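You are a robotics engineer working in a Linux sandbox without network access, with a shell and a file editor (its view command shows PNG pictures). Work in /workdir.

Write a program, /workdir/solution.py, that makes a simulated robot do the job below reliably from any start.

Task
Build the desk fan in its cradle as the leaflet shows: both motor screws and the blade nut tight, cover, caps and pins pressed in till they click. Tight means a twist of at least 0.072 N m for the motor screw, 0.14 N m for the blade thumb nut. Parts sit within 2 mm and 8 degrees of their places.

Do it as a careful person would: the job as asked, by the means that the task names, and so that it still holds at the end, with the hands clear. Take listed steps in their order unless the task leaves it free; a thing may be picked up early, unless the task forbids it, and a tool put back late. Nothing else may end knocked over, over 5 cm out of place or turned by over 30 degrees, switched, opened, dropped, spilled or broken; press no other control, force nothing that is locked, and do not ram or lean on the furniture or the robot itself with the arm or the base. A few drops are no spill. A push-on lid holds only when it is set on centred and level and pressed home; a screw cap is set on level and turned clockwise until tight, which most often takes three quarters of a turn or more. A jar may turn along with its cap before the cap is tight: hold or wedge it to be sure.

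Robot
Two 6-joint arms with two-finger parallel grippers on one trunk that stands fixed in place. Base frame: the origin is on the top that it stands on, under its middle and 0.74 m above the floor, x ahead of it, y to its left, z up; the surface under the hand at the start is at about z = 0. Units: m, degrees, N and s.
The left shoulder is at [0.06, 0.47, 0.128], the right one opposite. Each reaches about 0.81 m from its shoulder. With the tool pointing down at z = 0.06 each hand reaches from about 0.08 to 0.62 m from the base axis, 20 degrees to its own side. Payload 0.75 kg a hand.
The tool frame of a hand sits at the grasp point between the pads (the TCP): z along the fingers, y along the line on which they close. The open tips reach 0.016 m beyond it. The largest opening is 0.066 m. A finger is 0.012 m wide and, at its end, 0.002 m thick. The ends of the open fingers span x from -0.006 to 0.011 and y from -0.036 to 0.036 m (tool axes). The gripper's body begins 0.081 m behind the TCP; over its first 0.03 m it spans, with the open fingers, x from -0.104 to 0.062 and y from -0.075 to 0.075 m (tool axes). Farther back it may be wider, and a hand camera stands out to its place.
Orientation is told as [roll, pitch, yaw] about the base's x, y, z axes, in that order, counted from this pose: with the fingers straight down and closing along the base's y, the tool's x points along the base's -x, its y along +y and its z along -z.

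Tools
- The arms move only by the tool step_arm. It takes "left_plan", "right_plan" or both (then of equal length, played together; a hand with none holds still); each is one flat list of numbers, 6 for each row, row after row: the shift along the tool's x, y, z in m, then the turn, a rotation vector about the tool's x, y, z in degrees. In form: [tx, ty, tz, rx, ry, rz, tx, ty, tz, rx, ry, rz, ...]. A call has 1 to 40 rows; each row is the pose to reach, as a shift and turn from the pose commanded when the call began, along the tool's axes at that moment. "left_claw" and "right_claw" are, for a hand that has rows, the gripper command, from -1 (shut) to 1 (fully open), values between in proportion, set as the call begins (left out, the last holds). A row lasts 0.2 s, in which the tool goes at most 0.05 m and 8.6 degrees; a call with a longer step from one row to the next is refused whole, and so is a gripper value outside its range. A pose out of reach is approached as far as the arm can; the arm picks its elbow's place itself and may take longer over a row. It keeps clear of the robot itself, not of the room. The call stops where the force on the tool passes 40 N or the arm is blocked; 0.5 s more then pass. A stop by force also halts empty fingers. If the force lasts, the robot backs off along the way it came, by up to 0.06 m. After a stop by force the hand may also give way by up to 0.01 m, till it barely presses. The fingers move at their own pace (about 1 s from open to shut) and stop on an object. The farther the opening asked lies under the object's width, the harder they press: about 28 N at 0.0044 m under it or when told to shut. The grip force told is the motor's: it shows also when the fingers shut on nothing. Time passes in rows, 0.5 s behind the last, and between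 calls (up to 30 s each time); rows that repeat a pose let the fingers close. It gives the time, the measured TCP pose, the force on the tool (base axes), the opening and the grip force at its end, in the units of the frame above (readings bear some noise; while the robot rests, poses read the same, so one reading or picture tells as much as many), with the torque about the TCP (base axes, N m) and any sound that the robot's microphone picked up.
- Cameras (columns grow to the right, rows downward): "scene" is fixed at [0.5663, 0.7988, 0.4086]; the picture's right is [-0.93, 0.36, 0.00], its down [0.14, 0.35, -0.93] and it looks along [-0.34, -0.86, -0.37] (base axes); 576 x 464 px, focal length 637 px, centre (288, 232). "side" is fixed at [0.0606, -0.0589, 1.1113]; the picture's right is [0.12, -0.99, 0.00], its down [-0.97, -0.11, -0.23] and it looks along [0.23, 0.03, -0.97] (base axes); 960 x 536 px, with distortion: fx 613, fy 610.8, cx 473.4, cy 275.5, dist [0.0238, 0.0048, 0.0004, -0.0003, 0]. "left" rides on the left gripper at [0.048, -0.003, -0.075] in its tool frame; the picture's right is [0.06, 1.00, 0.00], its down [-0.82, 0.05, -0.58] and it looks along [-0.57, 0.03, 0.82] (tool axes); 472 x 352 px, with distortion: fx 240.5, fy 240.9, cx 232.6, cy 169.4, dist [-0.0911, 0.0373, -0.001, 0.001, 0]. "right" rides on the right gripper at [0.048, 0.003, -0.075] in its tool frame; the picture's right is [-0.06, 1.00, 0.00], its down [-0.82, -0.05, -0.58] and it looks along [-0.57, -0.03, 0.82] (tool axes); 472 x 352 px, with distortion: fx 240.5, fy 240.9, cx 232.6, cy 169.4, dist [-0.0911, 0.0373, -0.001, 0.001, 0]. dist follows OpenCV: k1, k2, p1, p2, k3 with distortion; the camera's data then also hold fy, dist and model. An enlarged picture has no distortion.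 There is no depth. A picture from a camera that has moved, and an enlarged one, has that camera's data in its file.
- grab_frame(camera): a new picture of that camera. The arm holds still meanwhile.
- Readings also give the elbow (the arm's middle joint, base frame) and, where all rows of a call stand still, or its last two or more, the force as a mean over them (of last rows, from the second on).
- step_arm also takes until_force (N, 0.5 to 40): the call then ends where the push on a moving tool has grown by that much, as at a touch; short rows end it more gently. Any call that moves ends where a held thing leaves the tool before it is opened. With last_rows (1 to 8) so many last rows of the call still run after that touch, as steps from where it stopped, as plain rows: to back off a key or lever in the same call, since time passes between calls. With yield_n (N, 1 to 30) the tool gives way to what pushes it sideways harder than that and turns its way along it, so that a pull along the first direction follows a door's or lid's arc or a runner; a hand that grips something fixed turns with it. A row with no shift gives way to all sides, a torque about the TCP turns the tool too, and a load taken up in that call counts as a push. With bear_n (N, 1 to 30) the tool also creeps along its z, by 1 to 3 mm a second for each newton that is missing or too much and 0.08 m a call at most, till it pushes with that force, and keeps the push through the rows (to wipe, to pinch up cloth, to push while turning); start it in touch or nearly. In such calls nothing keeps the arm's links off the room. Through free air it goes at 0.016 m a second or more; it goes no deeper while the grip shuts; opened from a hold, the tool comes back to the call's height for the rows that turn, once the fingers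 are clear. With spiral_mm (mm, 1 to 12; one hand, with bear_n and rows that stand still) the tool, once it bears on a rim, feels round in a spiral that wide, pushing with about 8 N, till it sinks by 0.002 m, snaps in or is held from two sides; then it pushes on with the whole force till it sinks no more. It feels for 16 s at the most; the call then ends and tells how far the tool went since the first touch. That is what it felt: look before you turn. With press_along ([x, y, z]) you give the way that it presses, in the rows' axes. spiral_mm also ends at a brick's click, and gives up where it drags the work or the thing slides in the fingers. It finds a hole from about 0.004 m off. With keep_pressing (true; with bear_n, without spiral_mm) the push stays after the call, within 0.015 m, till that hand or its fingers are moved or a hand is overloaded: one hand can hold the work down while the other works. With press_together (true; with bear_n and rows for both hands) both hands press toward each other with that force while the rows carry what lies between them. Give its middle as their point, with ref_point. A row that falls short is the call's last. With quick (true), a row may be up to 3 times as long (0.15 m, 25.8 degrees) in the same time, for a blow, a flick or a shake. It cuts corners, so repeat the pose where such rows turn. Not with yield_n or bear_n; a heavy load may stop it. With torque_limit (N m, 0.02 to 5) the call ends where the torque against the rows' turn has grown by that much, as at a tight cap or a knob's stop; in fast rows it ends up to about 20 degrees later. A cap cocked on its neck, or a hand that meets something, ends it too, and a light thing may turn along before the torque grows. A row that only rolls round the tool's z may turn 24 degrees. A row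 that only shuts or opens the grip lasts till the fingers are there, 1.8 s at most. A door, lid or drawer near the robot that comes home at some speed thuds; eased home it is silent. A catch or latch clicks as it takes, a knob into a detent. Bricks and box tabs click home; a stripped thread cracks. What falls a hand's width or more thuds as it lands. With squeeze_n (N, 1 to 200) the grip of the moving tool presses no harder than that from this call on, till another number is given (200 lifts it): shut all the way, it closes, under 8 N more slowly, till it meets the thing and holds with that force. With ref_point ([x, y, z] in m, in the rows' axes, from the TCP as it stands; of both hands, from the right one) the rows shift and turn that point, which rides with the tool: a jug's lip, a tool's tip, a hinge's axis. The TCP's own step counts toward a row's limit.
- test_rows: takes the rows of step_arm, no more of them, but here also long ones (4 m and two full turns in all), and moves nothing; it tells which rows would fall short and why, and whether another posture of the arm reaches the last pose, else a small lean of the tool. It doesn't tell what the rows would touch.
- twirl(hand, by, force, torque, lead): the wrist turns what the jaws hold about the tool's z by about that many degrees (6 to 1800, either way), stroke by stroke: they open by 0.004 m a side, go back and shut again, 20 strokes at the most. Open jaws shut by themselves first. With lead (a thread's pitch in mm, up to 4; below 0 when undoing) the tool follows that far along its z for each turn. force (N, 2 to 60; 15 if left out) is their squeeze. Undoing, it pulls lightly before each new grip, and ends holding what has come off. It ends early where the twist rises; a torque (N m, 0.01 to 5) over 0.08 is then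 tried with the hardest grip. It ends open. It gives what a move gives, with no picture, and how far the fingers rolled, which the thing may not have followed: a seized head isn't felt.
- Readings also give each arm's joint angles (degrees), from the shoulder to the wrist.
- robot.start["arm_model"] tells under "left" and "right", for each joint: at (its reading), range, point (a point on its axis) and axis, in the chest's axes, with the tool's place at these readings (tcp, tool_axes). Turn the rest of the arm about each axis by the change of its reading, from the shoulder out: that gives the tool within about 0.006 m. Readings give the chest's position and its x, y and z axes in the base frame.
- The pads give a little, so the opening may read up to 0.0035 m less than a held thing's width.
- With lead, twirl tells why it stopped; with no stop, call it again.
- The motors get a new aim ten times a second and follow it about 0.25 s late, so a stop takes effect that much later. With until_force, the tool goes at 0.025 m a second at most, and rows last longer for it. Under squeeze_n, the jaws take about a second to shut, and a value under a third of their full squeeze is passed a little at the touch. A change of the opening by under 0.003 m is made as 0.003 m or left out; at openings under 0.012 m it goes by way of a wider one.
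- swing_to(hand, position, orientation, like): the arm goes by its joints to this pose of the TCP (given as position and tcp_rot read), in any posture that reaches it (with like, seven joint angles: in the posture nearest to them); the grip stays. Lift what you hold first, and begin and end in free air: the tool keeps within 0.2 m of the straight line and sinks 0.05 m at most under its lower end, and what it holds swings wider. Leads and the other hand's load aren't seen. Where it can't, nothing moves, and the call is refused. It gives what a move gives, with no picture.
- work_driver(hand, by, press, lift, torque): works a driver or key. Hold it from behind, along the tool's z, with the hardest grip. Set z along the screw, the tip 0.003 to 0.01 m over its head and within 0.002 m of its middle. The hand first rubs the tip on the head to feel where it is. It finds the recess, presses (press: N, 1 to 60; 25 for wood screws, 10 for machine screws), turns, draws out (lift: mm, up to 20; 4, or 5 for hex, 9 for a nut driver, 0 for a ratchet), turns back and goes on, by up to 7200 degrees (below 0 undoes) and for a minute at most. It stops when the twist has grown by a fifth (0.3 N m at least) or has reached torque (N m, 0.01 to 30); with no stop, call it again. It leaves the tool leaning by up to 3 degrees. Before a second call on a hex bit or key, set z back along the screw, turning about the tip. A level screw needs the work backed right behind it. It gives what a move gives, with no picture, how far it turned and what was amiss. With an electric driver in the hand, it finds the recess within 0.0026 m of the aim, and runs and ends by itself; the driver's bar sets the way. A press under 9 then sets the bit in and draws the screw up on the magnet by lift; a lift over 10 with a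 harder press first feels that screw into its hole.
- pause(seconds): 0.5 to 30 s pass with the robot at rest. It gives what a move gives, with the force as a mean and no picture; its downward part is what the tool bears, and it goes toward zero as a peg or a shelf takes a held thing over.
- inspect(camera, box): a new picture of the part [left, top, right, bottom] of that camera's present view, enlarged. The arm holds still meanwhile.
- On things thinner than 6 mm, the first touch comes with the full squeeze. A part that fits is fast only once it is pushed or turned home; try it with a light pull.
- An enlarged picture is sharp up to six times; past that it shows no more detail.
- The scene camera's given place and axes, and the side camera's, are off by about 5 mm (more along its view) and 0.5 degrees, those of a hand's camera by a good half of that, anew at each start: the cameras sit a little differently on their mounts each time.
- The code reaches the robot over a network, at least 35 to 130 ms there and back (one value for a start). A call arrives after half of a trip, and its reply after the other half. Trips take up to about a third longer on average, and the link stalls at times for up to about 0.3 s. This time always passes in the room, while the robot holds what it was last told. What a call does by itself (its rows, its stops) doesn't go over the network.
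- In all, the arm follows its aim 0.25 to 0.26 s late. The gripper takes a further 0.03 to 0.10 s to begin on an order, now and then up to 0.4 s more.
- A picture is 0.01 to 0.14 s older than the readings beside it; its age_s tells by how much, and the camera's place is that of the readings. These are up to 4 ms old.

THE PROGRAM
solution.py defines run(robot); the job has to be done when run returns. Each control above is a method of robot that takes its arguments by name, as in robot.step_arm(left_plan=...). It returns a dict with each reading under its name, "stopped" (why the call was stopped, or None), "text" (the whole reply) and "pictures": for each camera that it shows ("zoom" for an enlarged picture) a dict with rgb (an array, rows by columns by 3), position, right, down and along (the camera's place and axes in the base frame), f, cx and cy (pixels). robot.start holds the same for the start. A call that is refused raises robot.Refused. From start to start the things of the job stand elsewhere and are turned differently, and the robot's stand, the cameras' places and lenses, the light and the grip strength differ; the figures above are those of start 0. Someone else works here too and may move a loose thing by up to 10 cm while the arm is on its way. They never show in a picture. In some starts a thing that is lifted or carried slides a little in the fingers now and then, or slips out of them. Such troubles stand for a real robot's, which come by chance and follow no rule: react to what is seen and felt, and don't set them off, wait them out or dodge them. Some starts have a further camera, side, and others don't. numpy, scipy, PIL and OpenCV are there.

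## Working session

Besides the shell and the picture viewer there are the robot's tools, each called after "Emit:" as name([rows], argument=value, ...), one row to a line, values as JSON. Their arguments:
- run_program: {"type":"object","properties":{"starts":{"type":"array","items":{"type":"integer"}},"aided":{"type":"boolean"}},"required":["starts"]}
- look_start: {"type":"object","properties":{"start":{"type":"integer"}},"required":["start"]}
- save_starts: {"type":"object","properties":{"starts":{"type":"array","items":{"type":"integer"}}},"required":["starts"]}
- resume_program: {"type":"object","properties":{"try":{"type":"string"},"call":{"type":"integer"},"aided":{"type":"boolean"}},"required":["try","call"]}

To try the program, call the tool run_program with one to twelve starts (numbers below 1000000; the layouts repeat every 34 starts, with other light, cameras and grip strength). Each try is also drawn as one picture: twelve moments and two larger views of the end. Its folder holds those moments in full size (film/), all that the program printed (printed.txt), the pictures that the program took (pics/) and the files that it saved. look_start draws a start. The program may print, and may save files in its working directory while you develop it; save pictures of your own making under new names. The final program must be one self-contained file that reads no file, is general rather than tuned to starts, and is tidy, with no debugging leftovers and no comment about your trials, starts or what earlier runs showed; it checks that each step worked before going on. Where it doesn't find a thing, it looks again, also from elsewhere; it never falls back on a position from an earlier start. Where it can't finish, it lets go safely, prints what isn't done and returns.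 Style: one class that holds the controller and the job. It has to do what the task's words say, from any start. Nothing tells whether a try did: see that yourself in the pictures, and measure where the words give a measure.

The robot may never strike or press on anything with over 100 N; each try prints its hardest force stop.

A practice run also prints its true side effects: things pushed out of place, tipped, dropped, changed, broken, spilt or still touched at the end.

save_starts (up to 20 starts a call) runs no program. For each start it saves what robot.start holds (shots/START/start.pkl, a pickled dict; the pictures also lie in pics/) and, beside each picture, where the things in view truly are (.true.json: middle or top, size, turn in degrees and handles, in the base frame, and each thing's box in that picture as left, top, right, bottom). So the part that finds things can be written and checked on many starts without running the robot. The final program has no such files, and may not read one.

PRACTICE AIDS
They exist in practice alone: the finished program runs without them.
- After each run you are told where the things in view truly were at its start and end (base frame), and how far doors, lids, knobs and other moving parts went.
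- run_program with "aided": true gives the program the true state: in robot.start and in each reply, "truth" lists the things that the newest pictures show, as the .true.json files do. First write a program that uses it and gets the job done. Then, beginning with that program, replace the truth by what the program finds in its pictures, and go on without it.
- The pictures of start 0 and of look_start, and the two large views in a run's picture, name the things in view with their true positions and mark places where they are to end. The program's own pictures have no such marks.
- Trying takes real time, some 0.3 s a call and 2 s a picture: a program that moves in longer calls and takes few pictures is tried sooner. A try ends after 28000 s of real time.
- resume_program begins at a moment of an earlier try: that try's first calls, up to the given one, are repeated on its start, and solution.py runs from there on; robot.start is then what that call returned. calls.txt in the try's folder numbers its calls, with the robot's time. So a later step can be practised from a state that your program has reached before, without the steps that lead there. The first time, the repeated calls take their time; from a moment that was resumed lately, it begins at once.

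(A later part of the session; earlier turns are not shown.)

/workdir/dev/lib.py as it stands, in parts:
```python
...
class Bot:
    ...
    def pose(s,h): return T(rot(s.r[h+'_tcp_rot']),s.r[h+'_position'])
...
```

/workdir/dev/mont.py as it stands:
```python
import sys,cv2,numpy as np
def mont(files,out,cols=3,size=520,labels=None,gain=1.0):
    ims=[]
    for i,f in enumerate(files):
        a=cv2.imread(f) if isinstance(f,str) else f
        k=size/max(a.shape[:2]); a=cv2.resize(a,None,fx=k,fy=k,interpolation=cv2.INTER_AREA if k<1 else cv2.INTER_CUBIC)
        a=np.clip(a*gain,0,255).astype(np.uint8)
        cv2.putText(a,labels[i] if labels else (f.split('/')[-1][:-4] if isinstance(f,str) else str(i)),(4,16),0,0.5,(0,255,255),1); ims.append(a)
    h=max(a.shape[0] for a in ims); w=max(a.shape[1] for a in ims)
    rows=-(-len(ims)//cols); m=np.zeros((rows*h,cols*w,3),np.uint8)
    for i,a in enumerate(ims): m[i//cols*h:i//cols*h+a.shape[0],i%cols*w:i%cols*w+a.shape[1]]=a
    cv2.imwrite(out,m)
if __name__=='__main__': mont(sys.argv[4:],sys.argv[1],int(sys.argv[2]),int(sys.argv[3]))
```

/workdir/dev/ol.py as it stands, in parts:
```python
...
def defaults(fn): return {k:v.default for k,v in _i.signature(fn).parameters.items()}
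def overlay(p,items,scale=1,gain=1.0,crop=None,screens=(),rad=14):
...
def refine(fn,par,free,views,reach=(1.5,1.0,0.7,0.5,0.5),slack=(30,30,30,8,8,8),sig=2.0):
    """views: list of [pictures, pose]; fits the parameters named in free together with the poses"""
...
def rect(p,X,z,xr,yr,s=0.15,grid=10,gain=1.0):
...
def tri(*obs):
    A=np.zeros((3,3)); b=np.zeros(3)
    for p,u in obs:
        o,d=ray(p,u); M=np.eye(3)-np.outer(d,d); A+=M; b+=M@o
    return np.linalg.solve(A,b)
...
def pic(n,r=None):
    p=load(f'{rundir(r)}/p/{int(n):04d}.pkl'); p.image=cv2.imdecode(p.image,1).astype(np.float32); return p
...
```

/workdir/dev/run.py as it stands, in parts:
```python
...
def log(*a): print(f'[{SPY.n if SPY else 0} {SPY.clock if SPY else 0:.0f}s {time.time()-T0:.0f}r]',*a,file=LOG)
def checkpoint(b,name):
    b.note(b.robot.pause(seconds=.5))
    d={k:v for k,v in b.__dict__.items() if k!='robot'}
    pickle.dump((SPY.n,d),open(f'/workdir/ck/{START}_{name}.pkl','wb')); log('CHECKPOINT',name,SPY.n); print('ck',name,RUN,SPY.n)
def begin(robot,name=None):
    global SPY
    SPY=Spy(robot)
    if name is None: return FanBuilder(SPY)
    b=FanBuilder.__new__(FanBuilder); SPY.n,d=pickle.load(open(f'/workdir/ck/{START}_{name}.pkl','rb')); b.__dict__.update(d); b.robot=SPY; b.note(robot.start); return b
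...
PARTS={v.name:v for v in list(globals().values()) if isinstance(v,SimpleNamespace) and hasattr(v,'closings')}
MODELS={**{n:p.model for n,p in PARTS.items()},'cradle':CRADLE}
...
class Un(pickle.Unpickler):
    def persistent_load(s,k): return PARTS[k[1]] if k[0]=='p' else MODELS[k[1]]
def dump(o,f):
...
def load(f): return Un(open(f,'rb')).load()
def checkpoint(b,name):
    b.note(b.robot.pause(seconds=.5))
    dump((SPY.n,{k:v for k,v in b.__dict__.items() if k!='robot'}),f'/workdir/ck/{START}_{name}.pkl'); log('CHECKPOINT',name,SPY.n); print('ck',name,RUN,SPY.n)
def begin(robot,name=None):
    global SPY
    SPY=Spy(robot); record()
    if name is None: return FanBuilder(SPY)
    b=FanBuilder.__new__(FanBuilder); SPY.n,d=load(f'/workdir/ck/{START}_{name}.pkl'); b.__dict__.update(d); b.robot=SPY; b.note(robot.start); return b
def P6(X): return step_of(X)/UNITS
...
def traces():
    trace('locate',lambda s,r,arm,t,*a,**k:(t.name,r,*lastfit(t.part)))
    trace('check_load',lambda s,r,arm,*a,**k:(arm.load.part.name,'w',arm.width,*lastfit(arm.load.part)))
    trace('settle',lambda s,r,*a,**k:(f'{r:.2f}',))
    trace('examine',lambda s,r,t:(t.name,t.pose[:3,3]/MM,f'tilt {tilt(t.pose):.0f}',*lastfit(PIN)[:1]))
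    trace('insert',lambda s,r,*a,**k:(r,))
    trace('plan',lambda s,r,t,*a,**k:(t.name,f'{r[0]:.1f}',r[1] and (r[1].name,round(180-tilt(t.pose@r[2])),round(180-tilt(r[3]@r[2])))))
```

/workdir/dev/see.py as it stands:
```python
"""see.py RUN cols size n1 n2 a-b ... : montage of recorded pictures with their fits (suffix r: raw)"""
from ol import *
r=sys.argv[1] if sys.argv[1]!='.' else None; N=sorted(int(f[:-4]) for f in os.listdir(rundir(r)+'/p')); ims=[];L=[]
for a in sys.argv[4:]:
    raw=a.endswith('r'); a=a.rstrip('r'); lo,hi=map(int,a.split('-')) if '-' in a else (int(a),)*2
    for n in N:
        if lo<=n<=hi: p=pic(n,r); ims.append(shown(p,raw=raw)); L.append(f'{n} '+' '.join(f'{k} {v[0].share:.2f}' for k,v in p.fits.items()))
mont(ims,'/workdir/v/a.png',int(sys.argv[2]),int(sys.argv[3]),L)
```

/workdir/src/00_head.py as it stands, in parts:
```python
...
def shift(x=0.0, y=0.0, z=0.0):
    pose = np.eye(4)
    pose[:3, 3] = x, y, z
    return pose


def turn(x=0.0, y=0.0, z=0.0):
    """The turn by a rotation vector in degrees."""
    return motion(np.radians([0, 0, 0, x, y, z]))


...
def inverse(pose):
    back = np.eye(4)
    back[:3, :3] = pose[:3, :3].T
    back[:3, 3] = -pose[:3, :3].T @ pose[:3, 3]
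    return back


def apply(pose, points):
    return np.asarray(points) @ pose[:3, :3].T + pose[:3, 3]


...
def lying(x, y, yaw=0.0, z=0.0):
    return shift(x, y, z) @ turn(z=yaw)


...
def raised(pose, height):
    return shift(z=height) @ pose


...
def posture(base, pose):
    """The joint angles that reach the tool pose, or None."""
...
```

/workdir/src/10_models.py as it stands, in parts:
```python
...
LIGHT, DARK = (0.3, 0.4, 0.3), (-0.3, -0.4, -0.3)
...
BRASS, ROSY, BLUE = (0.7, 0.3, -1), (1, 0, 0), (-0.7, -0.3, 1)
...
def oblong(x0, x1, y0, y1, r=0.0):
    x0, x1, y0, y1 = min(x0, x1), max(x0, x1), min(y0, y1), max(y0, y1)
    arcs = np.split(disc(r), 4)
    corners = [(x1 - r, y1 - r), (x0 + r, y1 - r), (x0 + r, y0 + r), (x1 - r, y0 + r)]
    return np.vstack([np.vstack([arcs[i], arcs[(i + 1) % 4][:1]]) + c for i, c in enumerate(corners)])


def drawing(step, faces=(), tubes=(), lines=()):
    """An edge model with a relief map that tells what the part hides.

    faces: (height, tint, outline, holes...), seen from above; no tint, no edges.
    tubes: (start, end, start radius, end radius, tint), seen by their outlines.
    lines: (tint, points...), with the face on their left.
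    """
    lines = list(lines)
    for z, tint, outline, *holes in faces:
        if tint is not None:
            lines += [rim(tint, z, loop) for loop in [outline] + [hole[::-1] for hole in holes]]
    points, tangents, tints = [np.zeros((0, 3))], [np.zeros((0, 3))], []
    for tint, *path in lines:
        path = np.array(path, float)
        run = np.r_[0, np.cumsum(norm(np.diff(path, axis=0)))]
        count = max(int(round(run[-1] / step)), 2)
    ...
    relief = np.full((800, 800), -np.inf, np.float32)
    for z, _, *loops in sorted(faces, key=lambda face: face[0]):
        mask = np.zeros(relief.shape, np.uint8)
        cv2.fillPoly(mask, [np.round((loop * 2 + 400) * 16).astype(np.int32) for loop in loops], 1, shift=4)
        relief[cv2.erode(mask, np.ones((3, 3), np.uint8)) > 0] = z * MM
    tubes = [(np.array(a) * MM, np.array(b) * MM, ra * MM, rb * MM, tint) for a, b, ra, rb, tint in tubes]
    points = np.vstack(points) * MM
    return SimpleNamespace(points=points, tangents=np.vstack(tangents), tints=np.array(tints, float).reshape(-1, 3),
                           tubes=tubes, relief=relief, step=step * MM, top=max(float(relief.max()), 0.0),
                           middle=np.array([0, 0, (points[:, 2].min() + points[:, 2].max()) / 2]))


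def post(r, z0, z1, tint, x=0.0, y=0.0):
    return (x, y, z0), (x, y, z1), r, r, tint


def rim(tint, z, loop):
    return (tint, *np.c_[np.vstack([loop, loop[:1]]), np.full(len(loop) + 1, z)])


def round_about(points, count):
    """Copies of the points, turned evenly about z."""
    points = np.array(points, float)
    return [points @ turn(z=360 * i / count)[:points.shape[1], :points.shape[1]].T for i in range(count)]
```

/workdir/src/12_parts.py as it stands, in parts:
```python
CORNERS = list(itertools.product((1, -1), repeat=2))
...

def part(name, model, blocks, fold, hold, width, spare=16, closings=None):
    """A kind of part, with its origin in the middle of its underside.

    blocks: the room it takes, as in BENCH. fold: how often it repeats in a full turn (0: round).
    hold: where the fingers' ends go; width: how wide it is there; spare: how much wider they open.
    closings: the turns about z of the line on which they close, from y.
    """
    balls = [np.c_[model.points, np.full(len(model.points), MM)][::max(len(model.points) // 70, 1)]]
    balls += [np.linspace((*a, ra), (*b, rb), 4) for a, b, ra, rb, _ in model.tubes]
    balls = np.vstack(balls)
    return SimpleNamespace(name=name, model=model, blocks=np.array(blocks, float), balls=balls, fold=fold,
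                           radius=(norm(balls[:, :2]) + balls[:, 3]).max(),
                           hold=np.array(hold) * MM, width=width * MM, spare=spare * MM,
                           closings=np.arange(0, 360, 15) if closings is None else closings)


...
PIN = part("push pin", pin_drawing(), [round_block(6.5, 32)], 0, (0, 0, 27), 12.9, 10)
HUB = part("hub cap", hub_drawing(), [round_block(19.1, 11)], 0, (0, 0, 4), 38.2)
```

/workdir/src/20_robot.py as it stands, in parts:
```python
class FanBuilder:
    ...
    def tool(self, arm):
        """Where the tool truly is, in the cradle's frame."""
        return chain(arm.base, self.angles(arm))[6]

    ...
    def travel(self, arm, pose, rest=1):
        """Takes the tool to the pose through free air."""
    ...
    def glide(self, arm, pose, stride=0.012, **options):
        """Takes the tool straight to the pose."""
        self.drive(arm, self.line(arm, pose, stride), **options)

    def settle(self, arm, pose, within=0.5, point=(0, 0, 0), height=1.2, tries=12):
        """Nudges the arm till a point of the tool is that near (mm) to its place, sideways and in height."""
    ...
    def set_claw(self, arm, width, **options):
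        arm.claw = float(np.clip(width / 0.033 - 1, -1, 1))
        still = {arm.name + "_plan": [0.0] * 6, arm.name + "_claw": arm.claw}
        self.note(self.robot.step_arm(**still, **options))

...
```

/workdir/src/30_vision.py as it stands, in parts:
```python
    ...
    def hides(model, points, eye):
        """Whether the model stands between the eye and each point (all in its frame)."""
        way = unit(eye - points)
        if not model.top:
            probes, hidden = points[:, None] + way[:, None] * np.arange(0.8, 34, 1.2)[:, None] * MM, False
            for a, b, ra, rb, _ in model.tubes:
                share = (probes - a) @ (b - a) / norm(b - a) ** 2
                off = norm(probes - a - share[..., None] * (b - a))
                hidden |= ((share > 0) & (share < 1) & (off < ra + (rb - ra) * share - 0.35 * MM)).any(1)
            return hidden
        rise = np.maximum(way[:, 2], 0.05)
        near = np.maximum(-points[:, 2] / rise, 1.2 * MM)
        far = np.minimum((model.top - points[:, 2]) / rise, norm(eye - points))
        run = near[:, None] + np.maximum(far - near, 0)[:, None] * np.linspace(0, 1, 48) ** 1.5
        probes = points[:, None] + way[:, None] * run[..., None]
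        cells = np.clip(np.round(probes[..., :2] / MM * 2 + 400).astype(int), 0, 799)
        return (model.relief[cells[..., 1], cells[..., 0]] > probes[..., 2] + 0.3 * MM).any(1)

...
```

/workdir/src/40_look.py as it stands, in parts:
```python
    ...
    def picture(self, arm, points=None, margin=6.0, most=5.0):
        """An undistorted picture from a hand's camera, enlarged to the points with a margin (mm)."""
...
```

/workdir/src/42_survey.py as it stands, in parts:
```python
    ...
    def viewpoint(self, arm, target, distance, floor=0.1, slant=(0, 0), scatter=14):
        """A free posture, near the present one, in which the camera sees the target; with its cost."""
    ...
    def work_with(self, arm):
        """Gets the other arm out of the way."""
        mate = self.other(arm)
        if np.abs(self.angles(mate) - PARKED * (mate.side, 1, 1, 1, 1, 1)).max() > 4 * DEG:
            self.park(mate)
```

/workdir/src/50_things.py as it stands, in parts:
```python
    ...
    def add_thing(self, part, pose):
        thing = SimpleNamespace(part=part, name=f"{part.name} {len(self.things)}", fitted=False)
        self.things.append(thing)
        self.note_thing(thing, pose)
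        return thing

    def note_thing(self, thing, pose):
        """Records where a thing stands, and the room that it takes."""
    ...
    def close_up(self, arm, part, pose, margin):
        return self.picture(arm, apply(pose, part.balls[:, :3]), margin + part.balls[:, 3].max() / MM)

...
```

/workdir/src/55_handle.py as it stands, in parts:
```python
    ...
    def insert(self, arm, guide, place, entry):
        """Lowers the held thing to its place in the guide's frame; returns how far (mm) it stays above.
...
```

View /workdir/v/a.png

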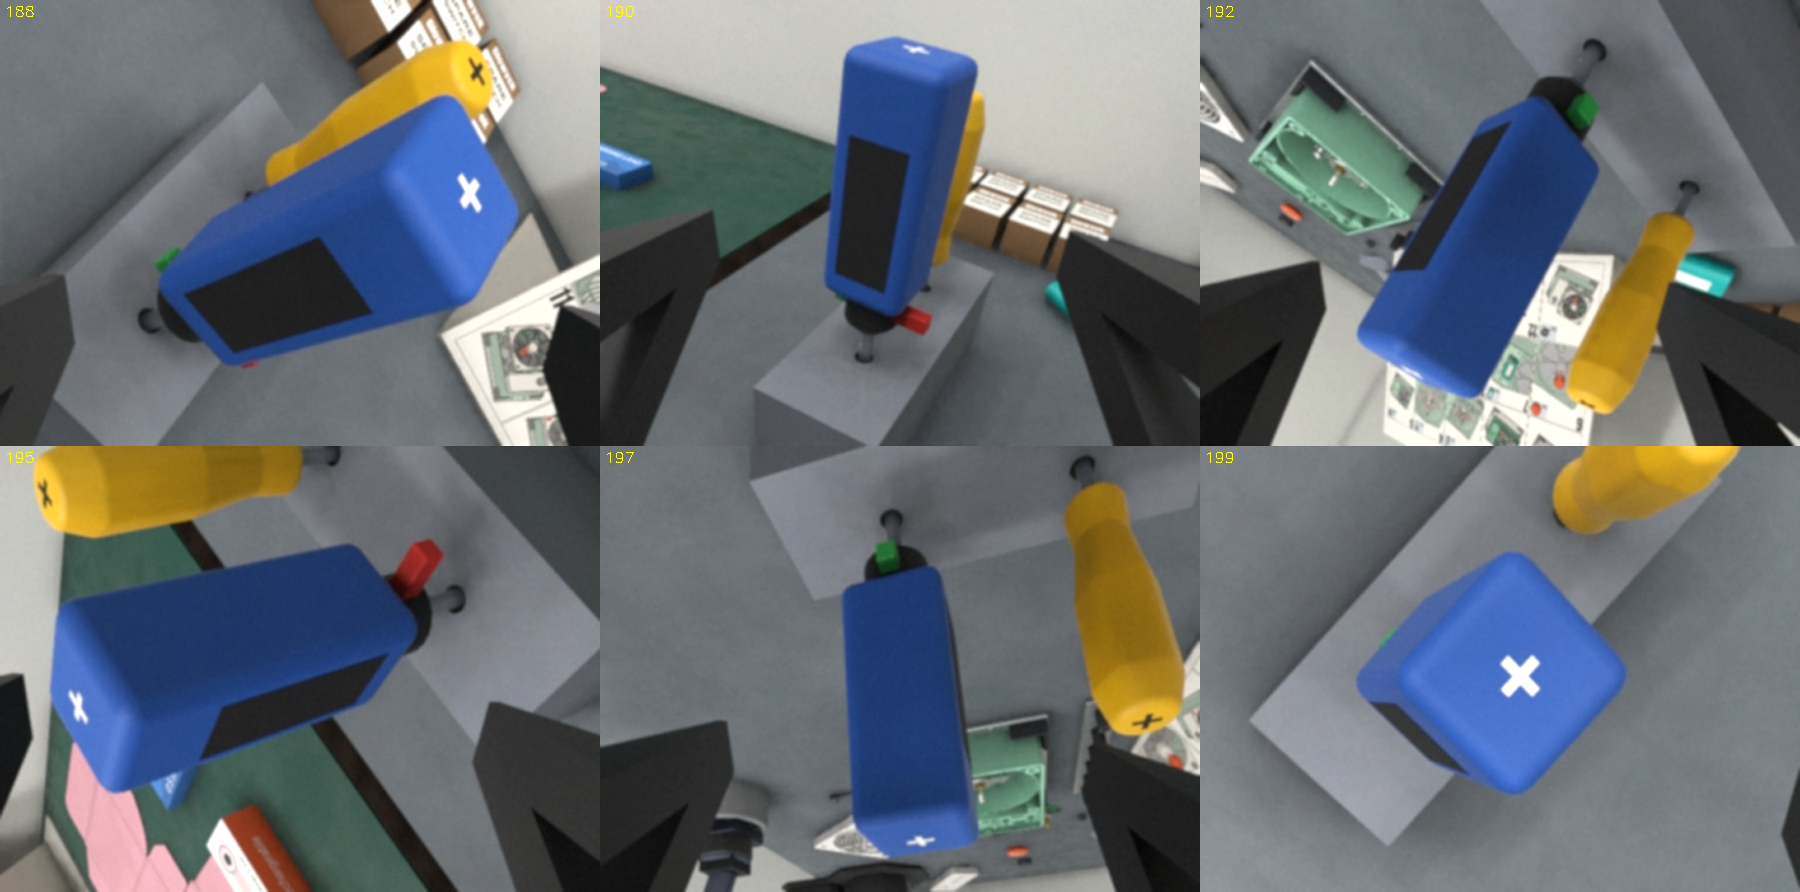

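```bash
cd /workdir/dev; python3 - <<'E'
from ol import *
P={n:pic(n) for n in (188,190,192,195,197,199)}
k=472/600
def u(n,x,y,ox,oy): 
    s=P[n].image.shape[1]/600; return P[n],((x-ox)*s,(y-oy)*s)
print(P[188].image.shape)
c=tri(u(188,470,192,0,0),u(190,917,48,600,0),u(195,78,706,0,446),u(197,921,841,600,446),u(199,1520,676,1200,446)); print(c/MM)
h=tri(u(188,150,321,0,0),u(190,864,357,600,0),u(195,453,599,0,446),u(197,891,521,600,446),u(192,1594,51,1200,0)); print(h/MM)
X=shift(c[0],c[1],0)
F=X@shift(x=-.021)@turn(z=-90)@turn(x=90)
mont([rect(P[199],X,c[2]/MM,(-30,30),(-30,30),0.1,5,1.3)]+[rect(P[n],F,0,(-35,35),(60,240),0.25,10,1.5) for n in (188,190,195)],'/workdir/v/a.png',4,720)
E
```

```text
(351, 472, 3)
[ -3.54 423.01 227.23]
[ -3.32 424.28  71.7 ]
```

View /workdir/v/a.png

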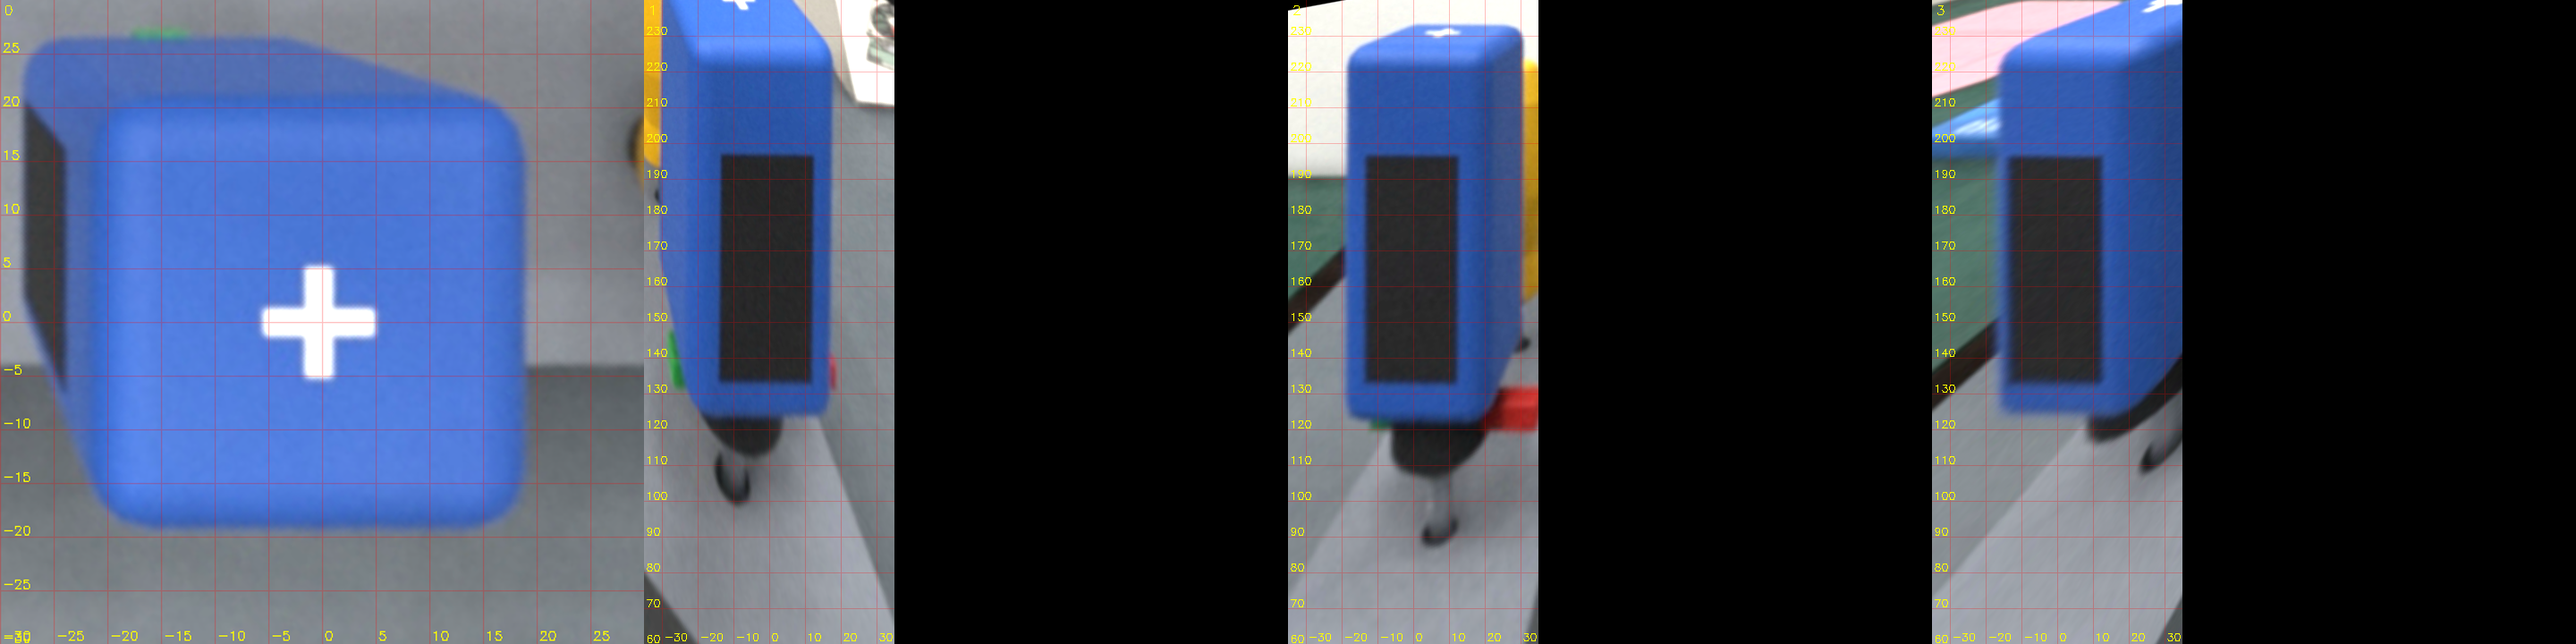

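```bash
cd /workdir && python3 - <<'E'
import re
s=open('src/10_models.py').read()
s=s.replace("def drawing(step, faces=(), tubes=(), lines=()):","def drawing(step, faces=(), tubes=(), lines=(), floor=0.0):")
s=s.replace("    lines: (tint, points...), with the face on their left.\n","    lines: (tint, points...), with the face on their left.\n    floor: the height under which the faces hide nothing.\n")
s=s.replace("top=max(float(relief.max()), 0.0),","floor=floor * MM,\n                           top=max(float(relief.max()), 0.0),")
open('src/10_models.py','w').write(s)
s=open('src/30_vision.py').read()
s=s.replace("near = np.maximum(-points[:, 2] / rise, 1.2 * MM)","near = np.maximum((model.floor - points[:, 2]) / rise, 1.2 * MM)")
open('src/30_vision.py','w').write(s)
E
cd dev; python3 - <<'E'
from ol import *
P={n:pic(n) for n in (188,190,192,195,197,199)}
def drv(h=21.,r=5.,z0=120.,z1=226.,pw=13.,p0=132.,p1=195.,ca=5.2,cb=1.3,px=21.2):
    cross=np.vstack(round_about([(ca,-cb),(ca,cb),(cb,cb)],4))
    pad=[(-px,y,z) for y,z in ((pw,p0),(pw,p1),(-pw,p1),(-pw,p0),(pw,p0))]
    c=h-r
    tubes=[post(r,z0+r,z1-r,BLUE,c*a,c*b) for a,b in CORNERS]
    tubes+=[((*a,z1-r),(*b,z1-r),r,r,BLUE) for a,b in round_about([(c,-c),(c,c)],4)]
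    return drawing(2,[(z1-1,None,oblong(-h+.5,h-.5,-h+.5,h-.5,r))],tubes,[rim(LIGHT,z1,cross),(BLUE,*pad)],floor=z0+2)
V=[[[P[n]],shift(-.0035,.4232,.001)] for n in (188,190,192,195,199)]
V=[[[P[n] for n in (188,190,192,195,199)],shift(-.0035,.4232,.001)]]
par=refine(drv,defaults(drv),['h','r','pw','p0','p1','ca','cb','px'],V,reach=(2.5,1.5,1,.7,.7))
print(P6(V[0][1]))
mont([overlay(P[n],[(drv(**par),V[0][1])],gain=1.3,rad=20) for n in P],'/workdir/v/a.png',3,480)
E
```

```text
h=20.72(0.02), r=5.53(0.08), pw=12.68(0.04), p0=132.34(0.12), p1=195.83(0.09), ca=5.19(0.12), cb=1.29(0.07), px=20.71(0.04) | share [0.65]
[ -3.56 425.31   0.82   0.6   -0.09   0.14]
```

View /workdir/v/a.png

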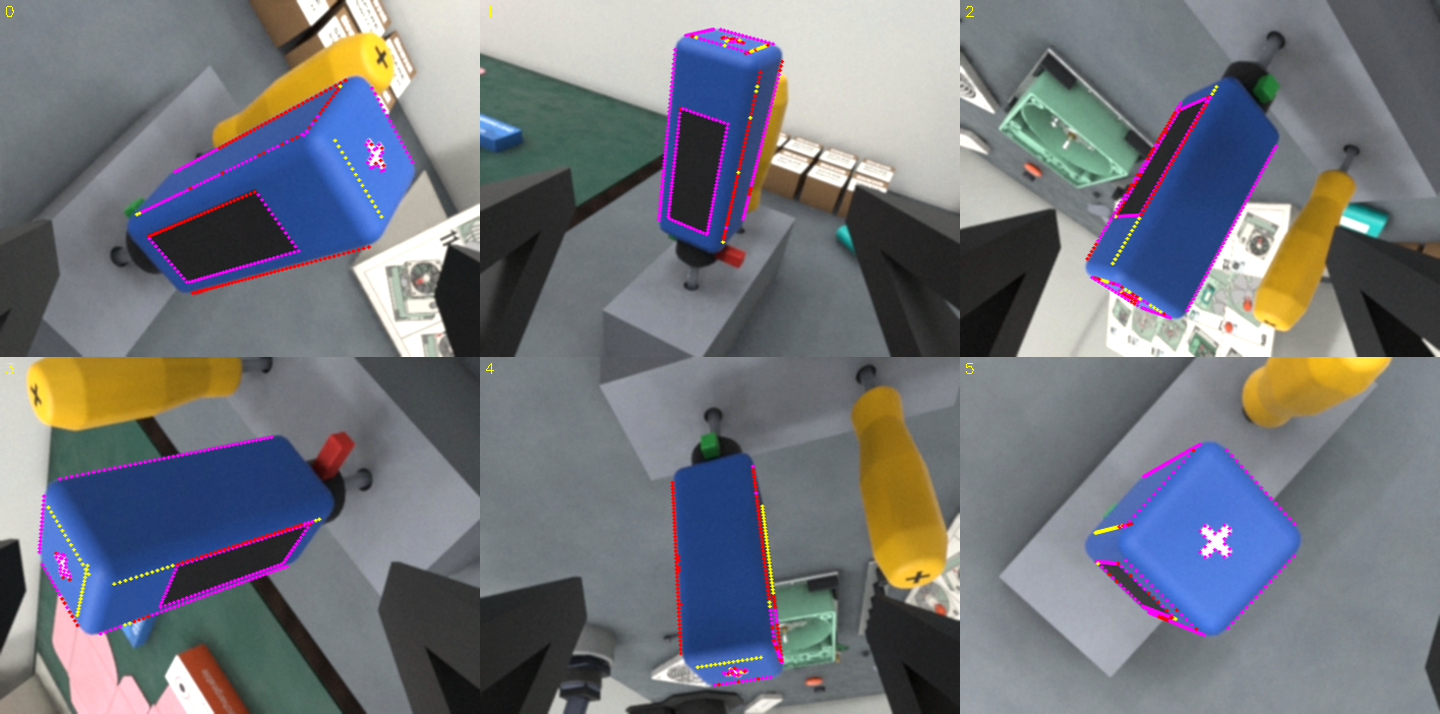

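```bash
cd /workdir/dev; python3 - <<'E'
from ol import *
b=load('/workdir/ck/5_screw_free.pkl')[1]; arm=b['left']
for lean in (10,15,20,25,30):
  g=shift(z=.172)@turn(y=-lean)@DOWN@shift(-.003,0,-.002)
  for bx,by in ((-.2575,.515),(-.2075,.465),(-.2075,.515)):
    base=shift(bx,by,.128); out=[]
    for h in (0,.08):
        q=posture(base,shift(-.0055,.424,h)@g); out.append(None if q is None else np.round(q/DEG).astype(int))
    for h in (.012,.04):
        yaw=np.degrees(np.arctan2(.029-by,.026-bx))
        q=posture(base,lying(.026,.029,yaw,h)@g); out.append(None if q is None else np.round(q/DEG).astype(int))
    print(lean,*out)
E
```

```text
10 [-22 -22 123   4  70 -24] [-22 -23 108   4  85 -22] [-60  40  39   0  92   0] [-60  44  25   0 101   0]
10 [-14 -35 132   2  73 -14] [-14 -35 117   2  88 -13] [-62  21  70   0  79   0] [-62  21  64   0  85   0]
10 [-28 -31 130   5  73 -29] [-28 -31 114   5  88 -28] [-64  32  52   0  86   0] [-64  33  44   0  92   0]
15 [-24 -25 126   7  65 -26] [-24 -26 111   6  81 -24] [-60  34  50   0  82   0] [-60  35  42   0  88   0]
15 [-15 -39 135   4  69 -16] [-15 -38 119   4  84 -15] [-62  17  76   0  72   0] [-62  17  71   0  77   0]
15 [-31 -34 132   8  69 -33] [-31 -34 117   8  84 -31] [-64  27  60   0  77   0] [-64  28  54   0  83   0]
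20 [-26 -28 129  10  61 -30] [-26 -29 114   9  76 -27] [-60  29  59   0  72   0] [-60  29  52   0  78   0]
20 [-17 -42 137   6  66 -18] [-17 -41 122   6  80 -17] [-62  14  82   0  64   0] [-62  14  77   0  69   0]
20 [-34 -37 135  12  66 -37] [-34 -37 120  11  81 -34] [-64  23  68   0  69   0] [-64  23  62   0  74   0]
25 [-28 -31 132  14  57 -34] [-28 -32 118  12  72 -30] [-60  25  66   0  64   0] [-60  25  61   0  69   0]
25 [-19 -46 140   9  62 -22] [-19 -45 125   8  77 -19] [-62  11  87   0  57   0] [-62  10  83   0  62   0]
25 [-37 -40 138  17  63 -42] [-37 -40 122  15  78 -38] [-64  20  74   0  61   0] [-64  20  69   0  66   0]
30 [-31 -33 135  19  53 -39] [-31 -34 121  16  68 -33] [-60  22  73   0  55   0] [-60  21  68   0  60   0]
30 [-22 -49 143  12  58 -26] [-22 -48 127  11  73 -22] [-62   8  93   0  49   0] [-62   7  88   0  54   0]
30 [-41 -43 140  22  61 -49] [-41 -43 125  20  75 -43] [-64  17  81   0  53   0] [-64  16  76   0  58   0]
```

```bash
cd /workdir; cat > solution.py <<'E'
import sys; sys.path.insert(0,'/workdir/dev')
from run import *
import run as R
def drv(h=21.,r=5.5,z0=120.,z1=226.,pw=12.7,p0=132.,p1=195.5,ca=5.2,cb=1.3,px=21.):
    cross=np.vstack(round_about([(ca,-cb),(ca,cb),(cb,cb)],4))
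    pad=[(-px,y,z) for y,z in ((pw,p0),(pw,p1),(-pw,p1),(-pw,p0),(pw,p0))]
    c=h-r
    tubes=[post(r,z0+r,z1-r,BLUE,-c,c*b) for b in (1,-1)]
    return drawing(2,[(z1-1,None,oblong(-h+.5,h-.5,-h+.5,h-.5,r))],tubes,[rim(LIGHT,z1,cross),(BLUE,*pad)],floor=z0+2)
DRV=part('driver',drv(),[(0,0,0,21,21,5,226)],1,(0,0,172),42,24)
R.PARTS['driver']=DRV; R.MODELS['driver']=DRV.model
@guarded
def run(robot):
    b=begin(robot,'screw_free'); traces(); arm=b.left
    b.work_with(arm); b.set_claw(arm,0.066); del b.blocks['driver']
    t=b.add_thing(DRV,shift(-.0055,.424))
    g=shift(z=.172)@turn(y=-20)@DOWN@shift(-.003,0,-.002)
    b.travel(arm,t.pose@g@shift(z=-.09),rest=2)
    def loc(r):
        p=b.close_up(arm,DRV,t.pose,10); f=b.fit(DRV.model,[p],t.pose,(6,6,2,2,2,10),r); f=b.fit(DRV.model,[p],f.pose,(6,6,2,2,2,10),2,prior=t.pose); log('loc',p.n,f.share,P6(f.pose),f.spread/UNITS); b.note_thing(t,f.pose)
    loc(6)
    b.glide(arm,t.pose@g@shift(z=-.03),rest=2); loc(2)
    b.glide(arm,t.pose@g,0.006,rest=2); b.settle(arm,t.pose@g,.9,(0,0,0),1,4); loc(2)
    b.set_claw(arm,0); log('w',arm.width,b.reply['left_finger_force']); loc(2)
    arm.load=SimpleNamespace(thing=t,part=DRV,pose=inverse(b.tool(arm))@t.pose); del b.blocks[t.name]
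    log('held',P6(inverse(g)), P6(arm.load.pose))
    top=raised(b.tool(arm),.08)
    for k in range(4):
        b.glide(arm,raised(top,-.02*(3-k)),0.004,rest=2); log('up',P6(inverse(top)@b.tool(arm)),b.reply['left_contact_force'])
        t.pose=b.tool(arm)@arm.load.pose; loc(2); del b.blocks[t.name]; arm.load.pose=inverse(b.tool(arm))@t.pose; log('held',P6(arm.load.pose))
    b.picture(arm,[apply(t.pose,(0,0,.04))],25)
    checkpoint(b,'driver_out')
    yaw=np.degrees(np.arctan2(.029-arm.base[1,3],-arm.base[0,3]))
    X=lying(-.0,.06,yaw,.07)
    b.travel(arm,X@inverse(arm.load.pose),rest=3)
    t.pose=b.tool(arm)@arm.load.pose; loc(2); del b.blocks[t.name]; arm.load.pose=inverse(b.tool(arm))@t.pose; log('held',P6(arm.load.pose))
    b.picture(arm,[apply(t.pose,(0,0,.04))],25)
    T=apply(t.pose,(0,0,.06))
    for slant in ((65,20),(60,-30)):
        c,goal=b.viewpoint(b.right,T,0.17,0.08,slant,6); log(slant,c)
        if goal is None: continue
        b.travel(b.right,goal,rest=3); p=b.picture(b.right,[T],70); p.driver=t.pose; log('pic',p.n,inverse(p.view)[:3,3]/MM)
E
```

```text
(no output)
```

Emit:
resume_program(try="016_start5", call=185, aided=true)

```text
start 5: the program ran to its end; ended at 368 s after 27 calls; force stops 0; side effects: df tools power is still touched; picture: runs/028_start5/film.png
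truly, at the start (base frame, m): desk fan housing middle [0.185, 0.204, 0.024], turned 61.0 degrees; eared motor middle [0.203, -0.015, 0.023], turned 95.0 degrees; fan rotor middle [0.533, -0.358, 0.005], turned 110.0 degrees; battery pack middle [0.549, 0.274, 0.009], turned 50.0 degrees; speed board middle [0.397, -0.226, 0.014], turned -54.0 degrees; front guard middle [0.136, -0.197, 0.014], turned -141.0 degrees; motor screw middle [0.45, 0.055, 0.03], turned 0.0 degrees; motor screw middle [0.45, 0.015, 0.03], turned 0.0 degrees; push pin middle [0.272, -0.04, 0.013], turned -72.0 degrees; push pin middle [0.318, -0.262, 0.005], turned -94.0 degrees; push pin middle [0.453, -0.278, 0.005], turned 177.0 degrees; push pin middle [0.327, -0.295, 0.005], turned -84.0 degrees; blade thumb nut middle [0.446, 0.133, 0.007], turned 83.0 degrees; battery cover middle [0.208, -0.532, 0.01], turned -120.0 degrees; speed wheel cap middle [0.359, -0.491, 0.007], turned -148.0 degrees; hub cap middle [0.348, -0.405, 0.005], turned -113.0 degrees
truly, at the end (base frame, m): desk fan housing middle [0.316, -0.044, 0.032], turned 0.0 degrees; eared motor middle [0.316, -0.015, 0.034], turned 1.0 degrees; fan rotor middle [0.533, -0.358, 0.005], turned 110.0 degrees; battery pack middle [0.549, 0.274, 0.009], turned 50.0 degrees; speed board middle [0.397, -0.226, 0.014], turned -54.0 degrees; front guard middle [0.136, -0.197, 0.014], turned -141.0 degrees; motor screw middle [0.29, -0.015, 0.032], turned -28.0 degrees; motor screw middle [0.45, 0.015, 0.03], turned 0.0 degrees; push pin middle [0.137, -0.046, 0.005], turned -89.0 degrees; push pin middle [0.318, -0.262, 0.005], turned -94.0 degrees; push pin middle [0.453, -0.278, 0.005], turned 177.0 degrees; push pin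 middle [0.327, -0.295, 0.005], turned -84.0 degrees; blade thumb nut middle [0.446, 0.133, 0.007], turned 83.0 degrees; battery cover middle [0.208, -0.532, 0.01], turned -120.0 degrees; speed wheel cap middle [0.359, -0.491, 0.007], turned -148.0 degrees; hub cap middle [0.348, -0.405, 0.005], turned -113.0 degrees
ck driver_out 028_start5 207
Traceback (most recent call last):
  File "/workdir/dev/run.py", line 88, in run
    try: fn(robot)
  File "solution.py", line 42, in run
    b.travel(b.right,goal,rest=3); p=b.picture(b.right,[T],70); p.driver=t.pose; log('pic',p.n,inverse(p.view)[:3,3]/MM)
  File "fan", line 597, in travel
    path = self.spread_out(arm, self.route(arm, goal), 0.04)
  File "fan", line 555, in route
    raise Trouble(f"no free way for the {arm.name} arm")
run.Trouble: no free way for the right arm
```

```bash
cd /workdir/dev; ./lg; ls ../runs/028*/p
```

```text
[189 342s 3r] loc 189 0.7990196078431373 [ -4.21 424.84  -1.13   0.45   0.57  -0.9 ] [0.36 0.29 0.27 0.08 0.13 0.38]
[191 344s 4r] loc 191 0.7370694333431768 [ -4.63 424.58  -0.84   0.38   0.71  -0.77] [0.35 0.29 0.19 0.08 0.12 0.44]
[194 349s 5r] settle 0.73
[195 349s 6r] loc 195 0.7254901960784313 [ -3.73 424.18  -0.     0.36   0.33  -3.24] [0.42 0.26 0.09 0.07 0.14 0.52]
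[196 350s 7r] w 0.0414 32.4
[197 350s 7r] loc 197 0.6764705882352942 [ -4.09 424.06   0.61  -0.11   0.37  -0.42] [0.34 0.33 0.08 0.09 0.11 0.47]
[197 350s 7r] held [  61.83    0.    163.63   -0.   -160.     -0.  ] [  58.51   -2.06  160.99   -0.17 -160.73   -0.98]
[198 353s 8r] up [20.49 -0.04 57.09 -0.02 -0.07 -0.16] [4.3, -1.3, -11.9]
[199 353s 9r] loc 199 0.6274509803921569 [ -4.65 424.    19.98  -0.31   0.12  -0.29] [0.35 0.35 0.08 0.1  0.12 0.46]
[199 353s 9r] held [  58.38   -2.6   161.01   -0.18 -160.91   -1.23]
[200 355s 10r] up [14.68  0.11 38.24  0.01  0.24  0.15] [1.8, -1.8, -10.4]
[201 355s 10r] loc 201 0.7058823529411765 [ -4.51 425.99  38.84   0.21   0.12   2.  ] [0.42 0.27 0.14 0.08 0.14 0.47]
[201 355s 10r] held [  57.1    -0.81  162.38   -3.71 -161.17   -0.  ]
[202 357s 11r] up [ 8.69  0.56 18.63 -0.01  0.26 -0.19] [1.0, 0.4, -10.3]
[203 357s 12r] loc 203 0.696078431372549 [ -4.99 425.92  59.56   0.07   0.03   2.36] [0.43 0.27 0.14 0.07 0.14 0.47]
[203 357s 12r] held [  56.78   -0.81  162.26   -3.77 -161.28   -0.05]
[204 359s 13r] up [ 1.13 -0.68  2.58 -0.02  0.56 -0.07] [-6.3, 2.2, -10.9]
[205 359s 13r] loc 205 0.6470588235294118 [ -5.05 422.89  77.44  -0.27   0.53  -0.67] [0.35 0.33 0.08 0.09 0.11 0.47]
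[205 359s 13r] held [  57.72   -2.57  161.66    0.25 -161.13   -1.28]
[207 360s 14r] CHECKPOINT driver_out 207
[209 364s 17r] loc 209 0.6862745098039216 [  0.8   62.48  67.15   1.18   0.19 -65.15] [0.41 0.33 0.08 0.09 0.13 0.52]
[209 364s 17r] held [  57.12   -2.8   161.55    3.69 -161.29   -1.64]
[210 364s 17r] (65, 20) 0.6603906514141371
[212 368s 19r] pic 212 [-30.47 -88.16 189.41]
[212 368s 19r] (60, -30) 1.1971623162077438
[212 368s 36r] Traceback (most recent call last):
  File "/workdir/dev/run.py", line 88, in run
    try: fn(robot)
  File "solution.py", line 42, in run
    b.travel(b.right,goal,rest=3); p=b.picture(b.right,[T],70); p.driver=t.pose; log('pic',p.n,inverse(p.view)[:3,3]/MM)
  File "fan", line 597, in travel
    path = self.spread_out(arm, self.route(arm, goal), 0.04)
  File "fan", line 555, in route
    raise Trouble(f"no free way for the {arm.name} arm")
run.Trouble: no free way for the right arm
0189.pkl
0191.pkl
0195.pkl
0197.pkl
0199.pkl
0201.pkl
0203.pkl
0205.pkl
0206.pkl
0209.pkl
0210.pkl
0212.pkl
```

```bash
cd /workdir/dev; sed -i "s/^def load(f).*/def load(f): return Un(open(f,'rb')).load()/; s/else MODELS\[k\[1\]\]/else MODELS.get(k[1])/; s/return PARTS\[k\[1\]\] if/return PARTS.get(k[1]) if/" run.py; python3 see.py . 3 560 189r 197r 205r 206r 210r 212r
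```

```text
(no output)
```

View /workdir/v/a.png

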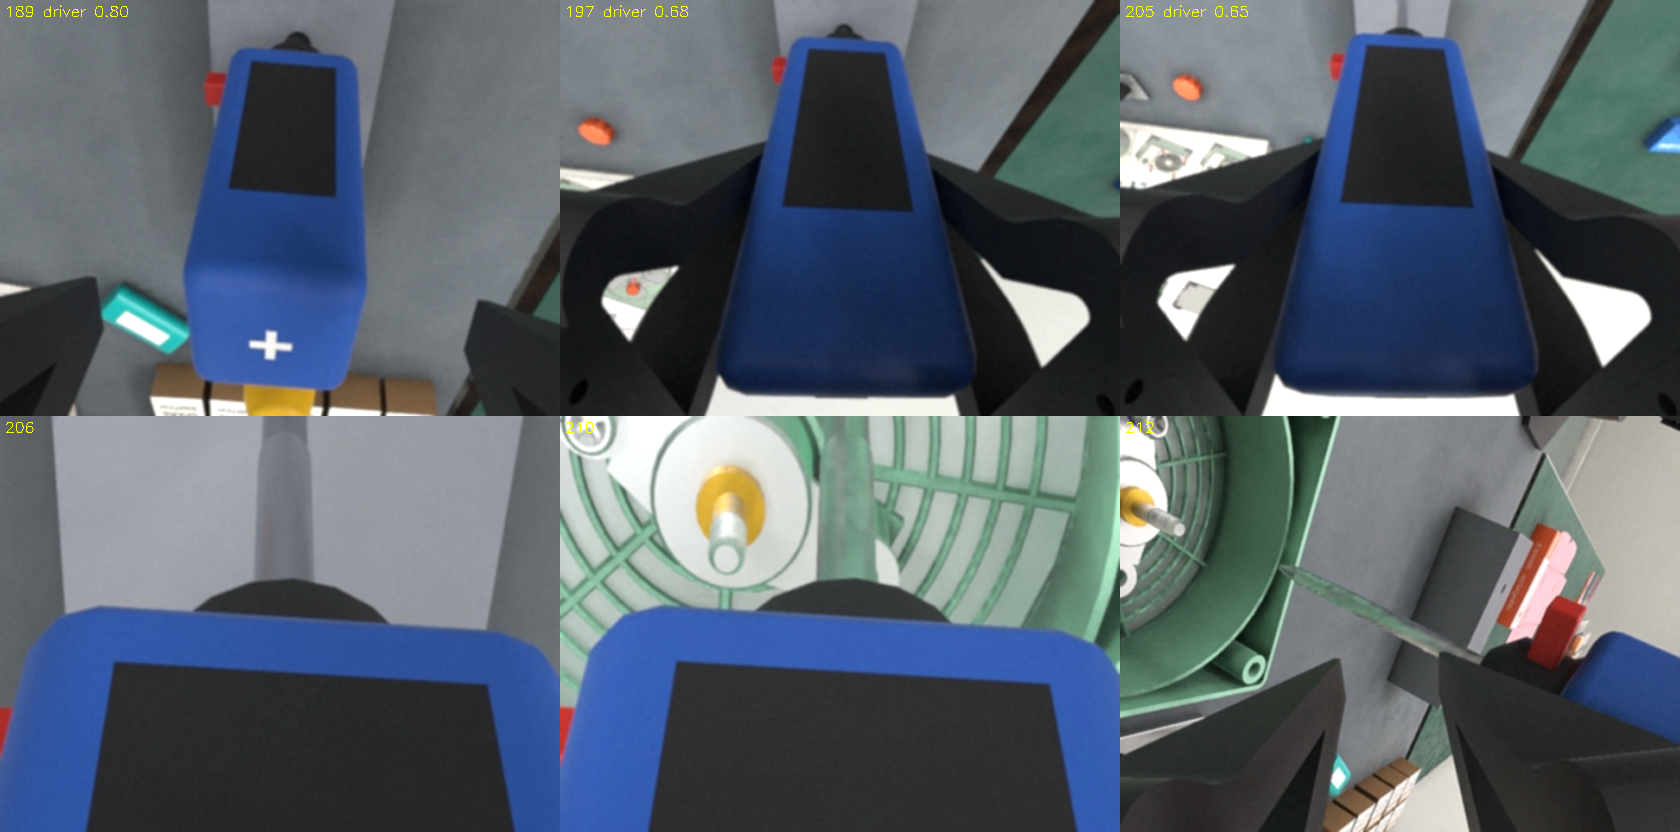

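```bash
cd /workdir/dev; python3 - <<'E'
from ol import *
p=pic(212); X=p.driver
C=inverse(X)@inverse(p.view); print(C[:3,3]/MM)
yaw=np.degrees(np.arctan2(C[1,3],C[0,3]))
F=X@turn(z=yaw+90)@turn(x=90)
q=pic(210); Xq=pic(209).fits['driver'][0].pose
mont([rect(p,F,0,(-25,25),(-10,130),0.2,10,1.2),rect(p,F,0,(-10,10),(-5,30),0.05,5,1.2)],'/workdir/v/a.png',2,700)
E
```

```text
[121.94 -89.84 125.21]
```

View /workdir/v/a.png

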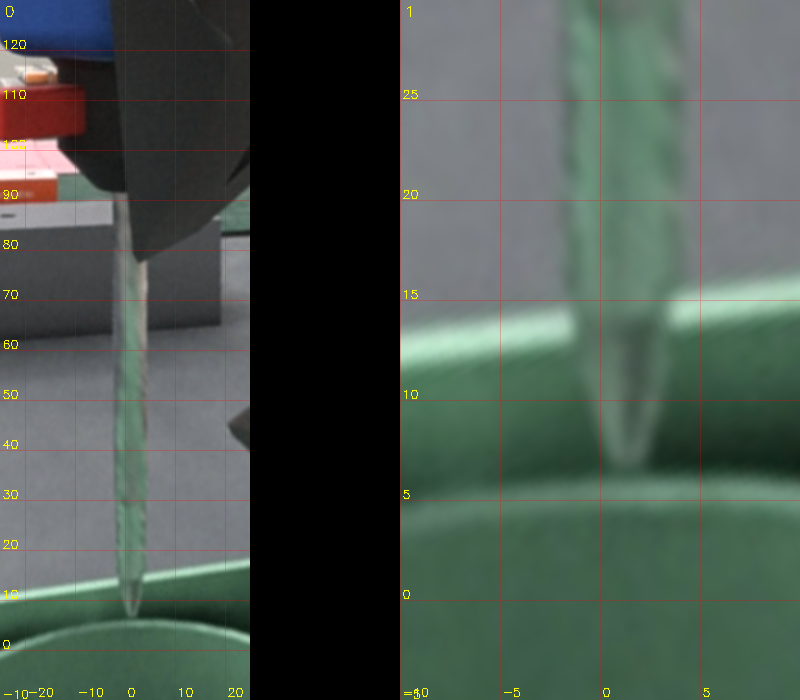

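```bash
cd /workdir && python3 - <<'E'
s=open('src/12_parts.py').read()
s=s.replace('''def part(name,''','''def driver_drawing():
    """The electric driver, from the tip of its bit."""
    cross = np.vstack(round_about([(5.2, -1.3), (5.2, 1.3), (1.3, 1.3)], 4))
    pad = [(-21, y, z) for y, z in ((12.7, 126.3), (12.7, 189.8), (-12.7, 189.8), (-12.7, 126.3), (12.7, 126.3))]
    tubes = [post(5.5, 120, 214, BLUE, 15.5 * a, 15.5 * b) for a, b in CORNERS]
    tubes += [post(3, 14, 60, DARK), ((0, 0, 0), (0, 0, 8), 0.8, 2.4, DARK)]
    return drawing(2, [(219, None, oblong(-20.5, 20.5, -20.5, 20.5, 5.5))], tubes, [rim(LIGHT, 220, cross), (BLUE, *pad)], 116)


def part(name,''')
s=s.replace('''(0, 0, 4), 38.2)
''','''(0, 0, 4), 38.2)
DRIVER = part("electric driver", driver_drawing(), [(0, 0, 0, 21, 21, 5, 220)], 1, (0, 0, 157), 42, 24)
''')
open('src/12_parts.py','w').write(s)
E
cd dev; python3 - <<'E'
from ol import *
V=[]
for n in (189,191,195,197,199,201,203,205,209):
    p=pic(n); V.append([[p]+([pic(206)] if n==205 else [pic(210)] if n==209 else []),p.fits['driver'][0].pose@shift(z=.006)])
def drv(h=21.,r=5.5,pw=12.7,p0=126.3,p1=189.8,px=21.,ca=5.2,cb=1.3,rb=3.):
    cross = np.vstack(round_about([(ca, -cb), (ca, cb), (cb, cb)], 4))
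    pad = [(-px, y, z) for y, z in ((pw, p0), (pw, p1), (-pw, p1), (-pw, p0), (pw, p0))]
    tubes = [post(r, 120, 214, BLUE, (h-r) * a, (h-r) * b) for a, b in CORNERS]
    tubes += [post(rb, 14, 60, DARK), ((0, 0, 0), (0, 0, 8), 0.8, 2.4, DARK)]
    return drawing(2, [(219, None, oblong(-20.5, 20.5, -20.5, 20.5, 5.5))], tubes, [rim(LIGHT, 220, cross), (BLUE, *pad)], 116)
par=refine(drv,defaults(drv),['r','pw','p1','px','rb'],V,reach=(1.5,1,.7,.7))
for v in V: print(P6(inverse(v[0][0].tool)@v[1]@shift(z=.166)),P6(inverse(v[0][0].tool)@v[1])[:3])
mont([overlay(p,[(drv(**par),V[i][1])],gain=1.3,rad=20) for i in (0,3,7,8) for p in V[i][0]],'/workdir/v/a.png',3,480)
E
```

```text
r=6.20(0.32), pw=12.89(0.02), p1=189.87(0.07), px=21.59(0.24), rb=3.31(0.03) | share [0.87, 0.86, 0.82, 0.82, 0.83, 0.84, 0.9, 0.91, 0.86]
[   0.39   -0.83   96.      0.69 -158.83    2.34] [ 60.27   4.16 250.74]
[   1.9     1.     29.97   -1.58 -160.45    0.92] [ 57.42   2.3  186.4 ]
[   3.34   -0.21   -0.19   -1.02 -160.41    0.37] [ 59.     0.18 156.2 ]
[   1.91    0.4    -1.32   -1.06 -161.24   -0.62] [ 55.27  -1.19 155.86]
[   1.98    0.33   -1.34   -0.81 -161.43   -0.65] [ 54.83  -1.23 156.02]
[   1.98    0.38   -1.33   -0.7  -161.71   -0.79] [ 54.05  -1.43 156.28]
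[   1.95    0.27   -1.31   -0.2  -161.66   -0.83] [ 54.18  -1.45 156.25]
[   2.01    0.28   -1.3    -0.35 -161.57   -0.87] [ 54.48  -1.58 156.17]
[   2.03    0.31   -1.29   -0.41 -161.54   -0.86] [ 54.57  -1.55 156.16]
```

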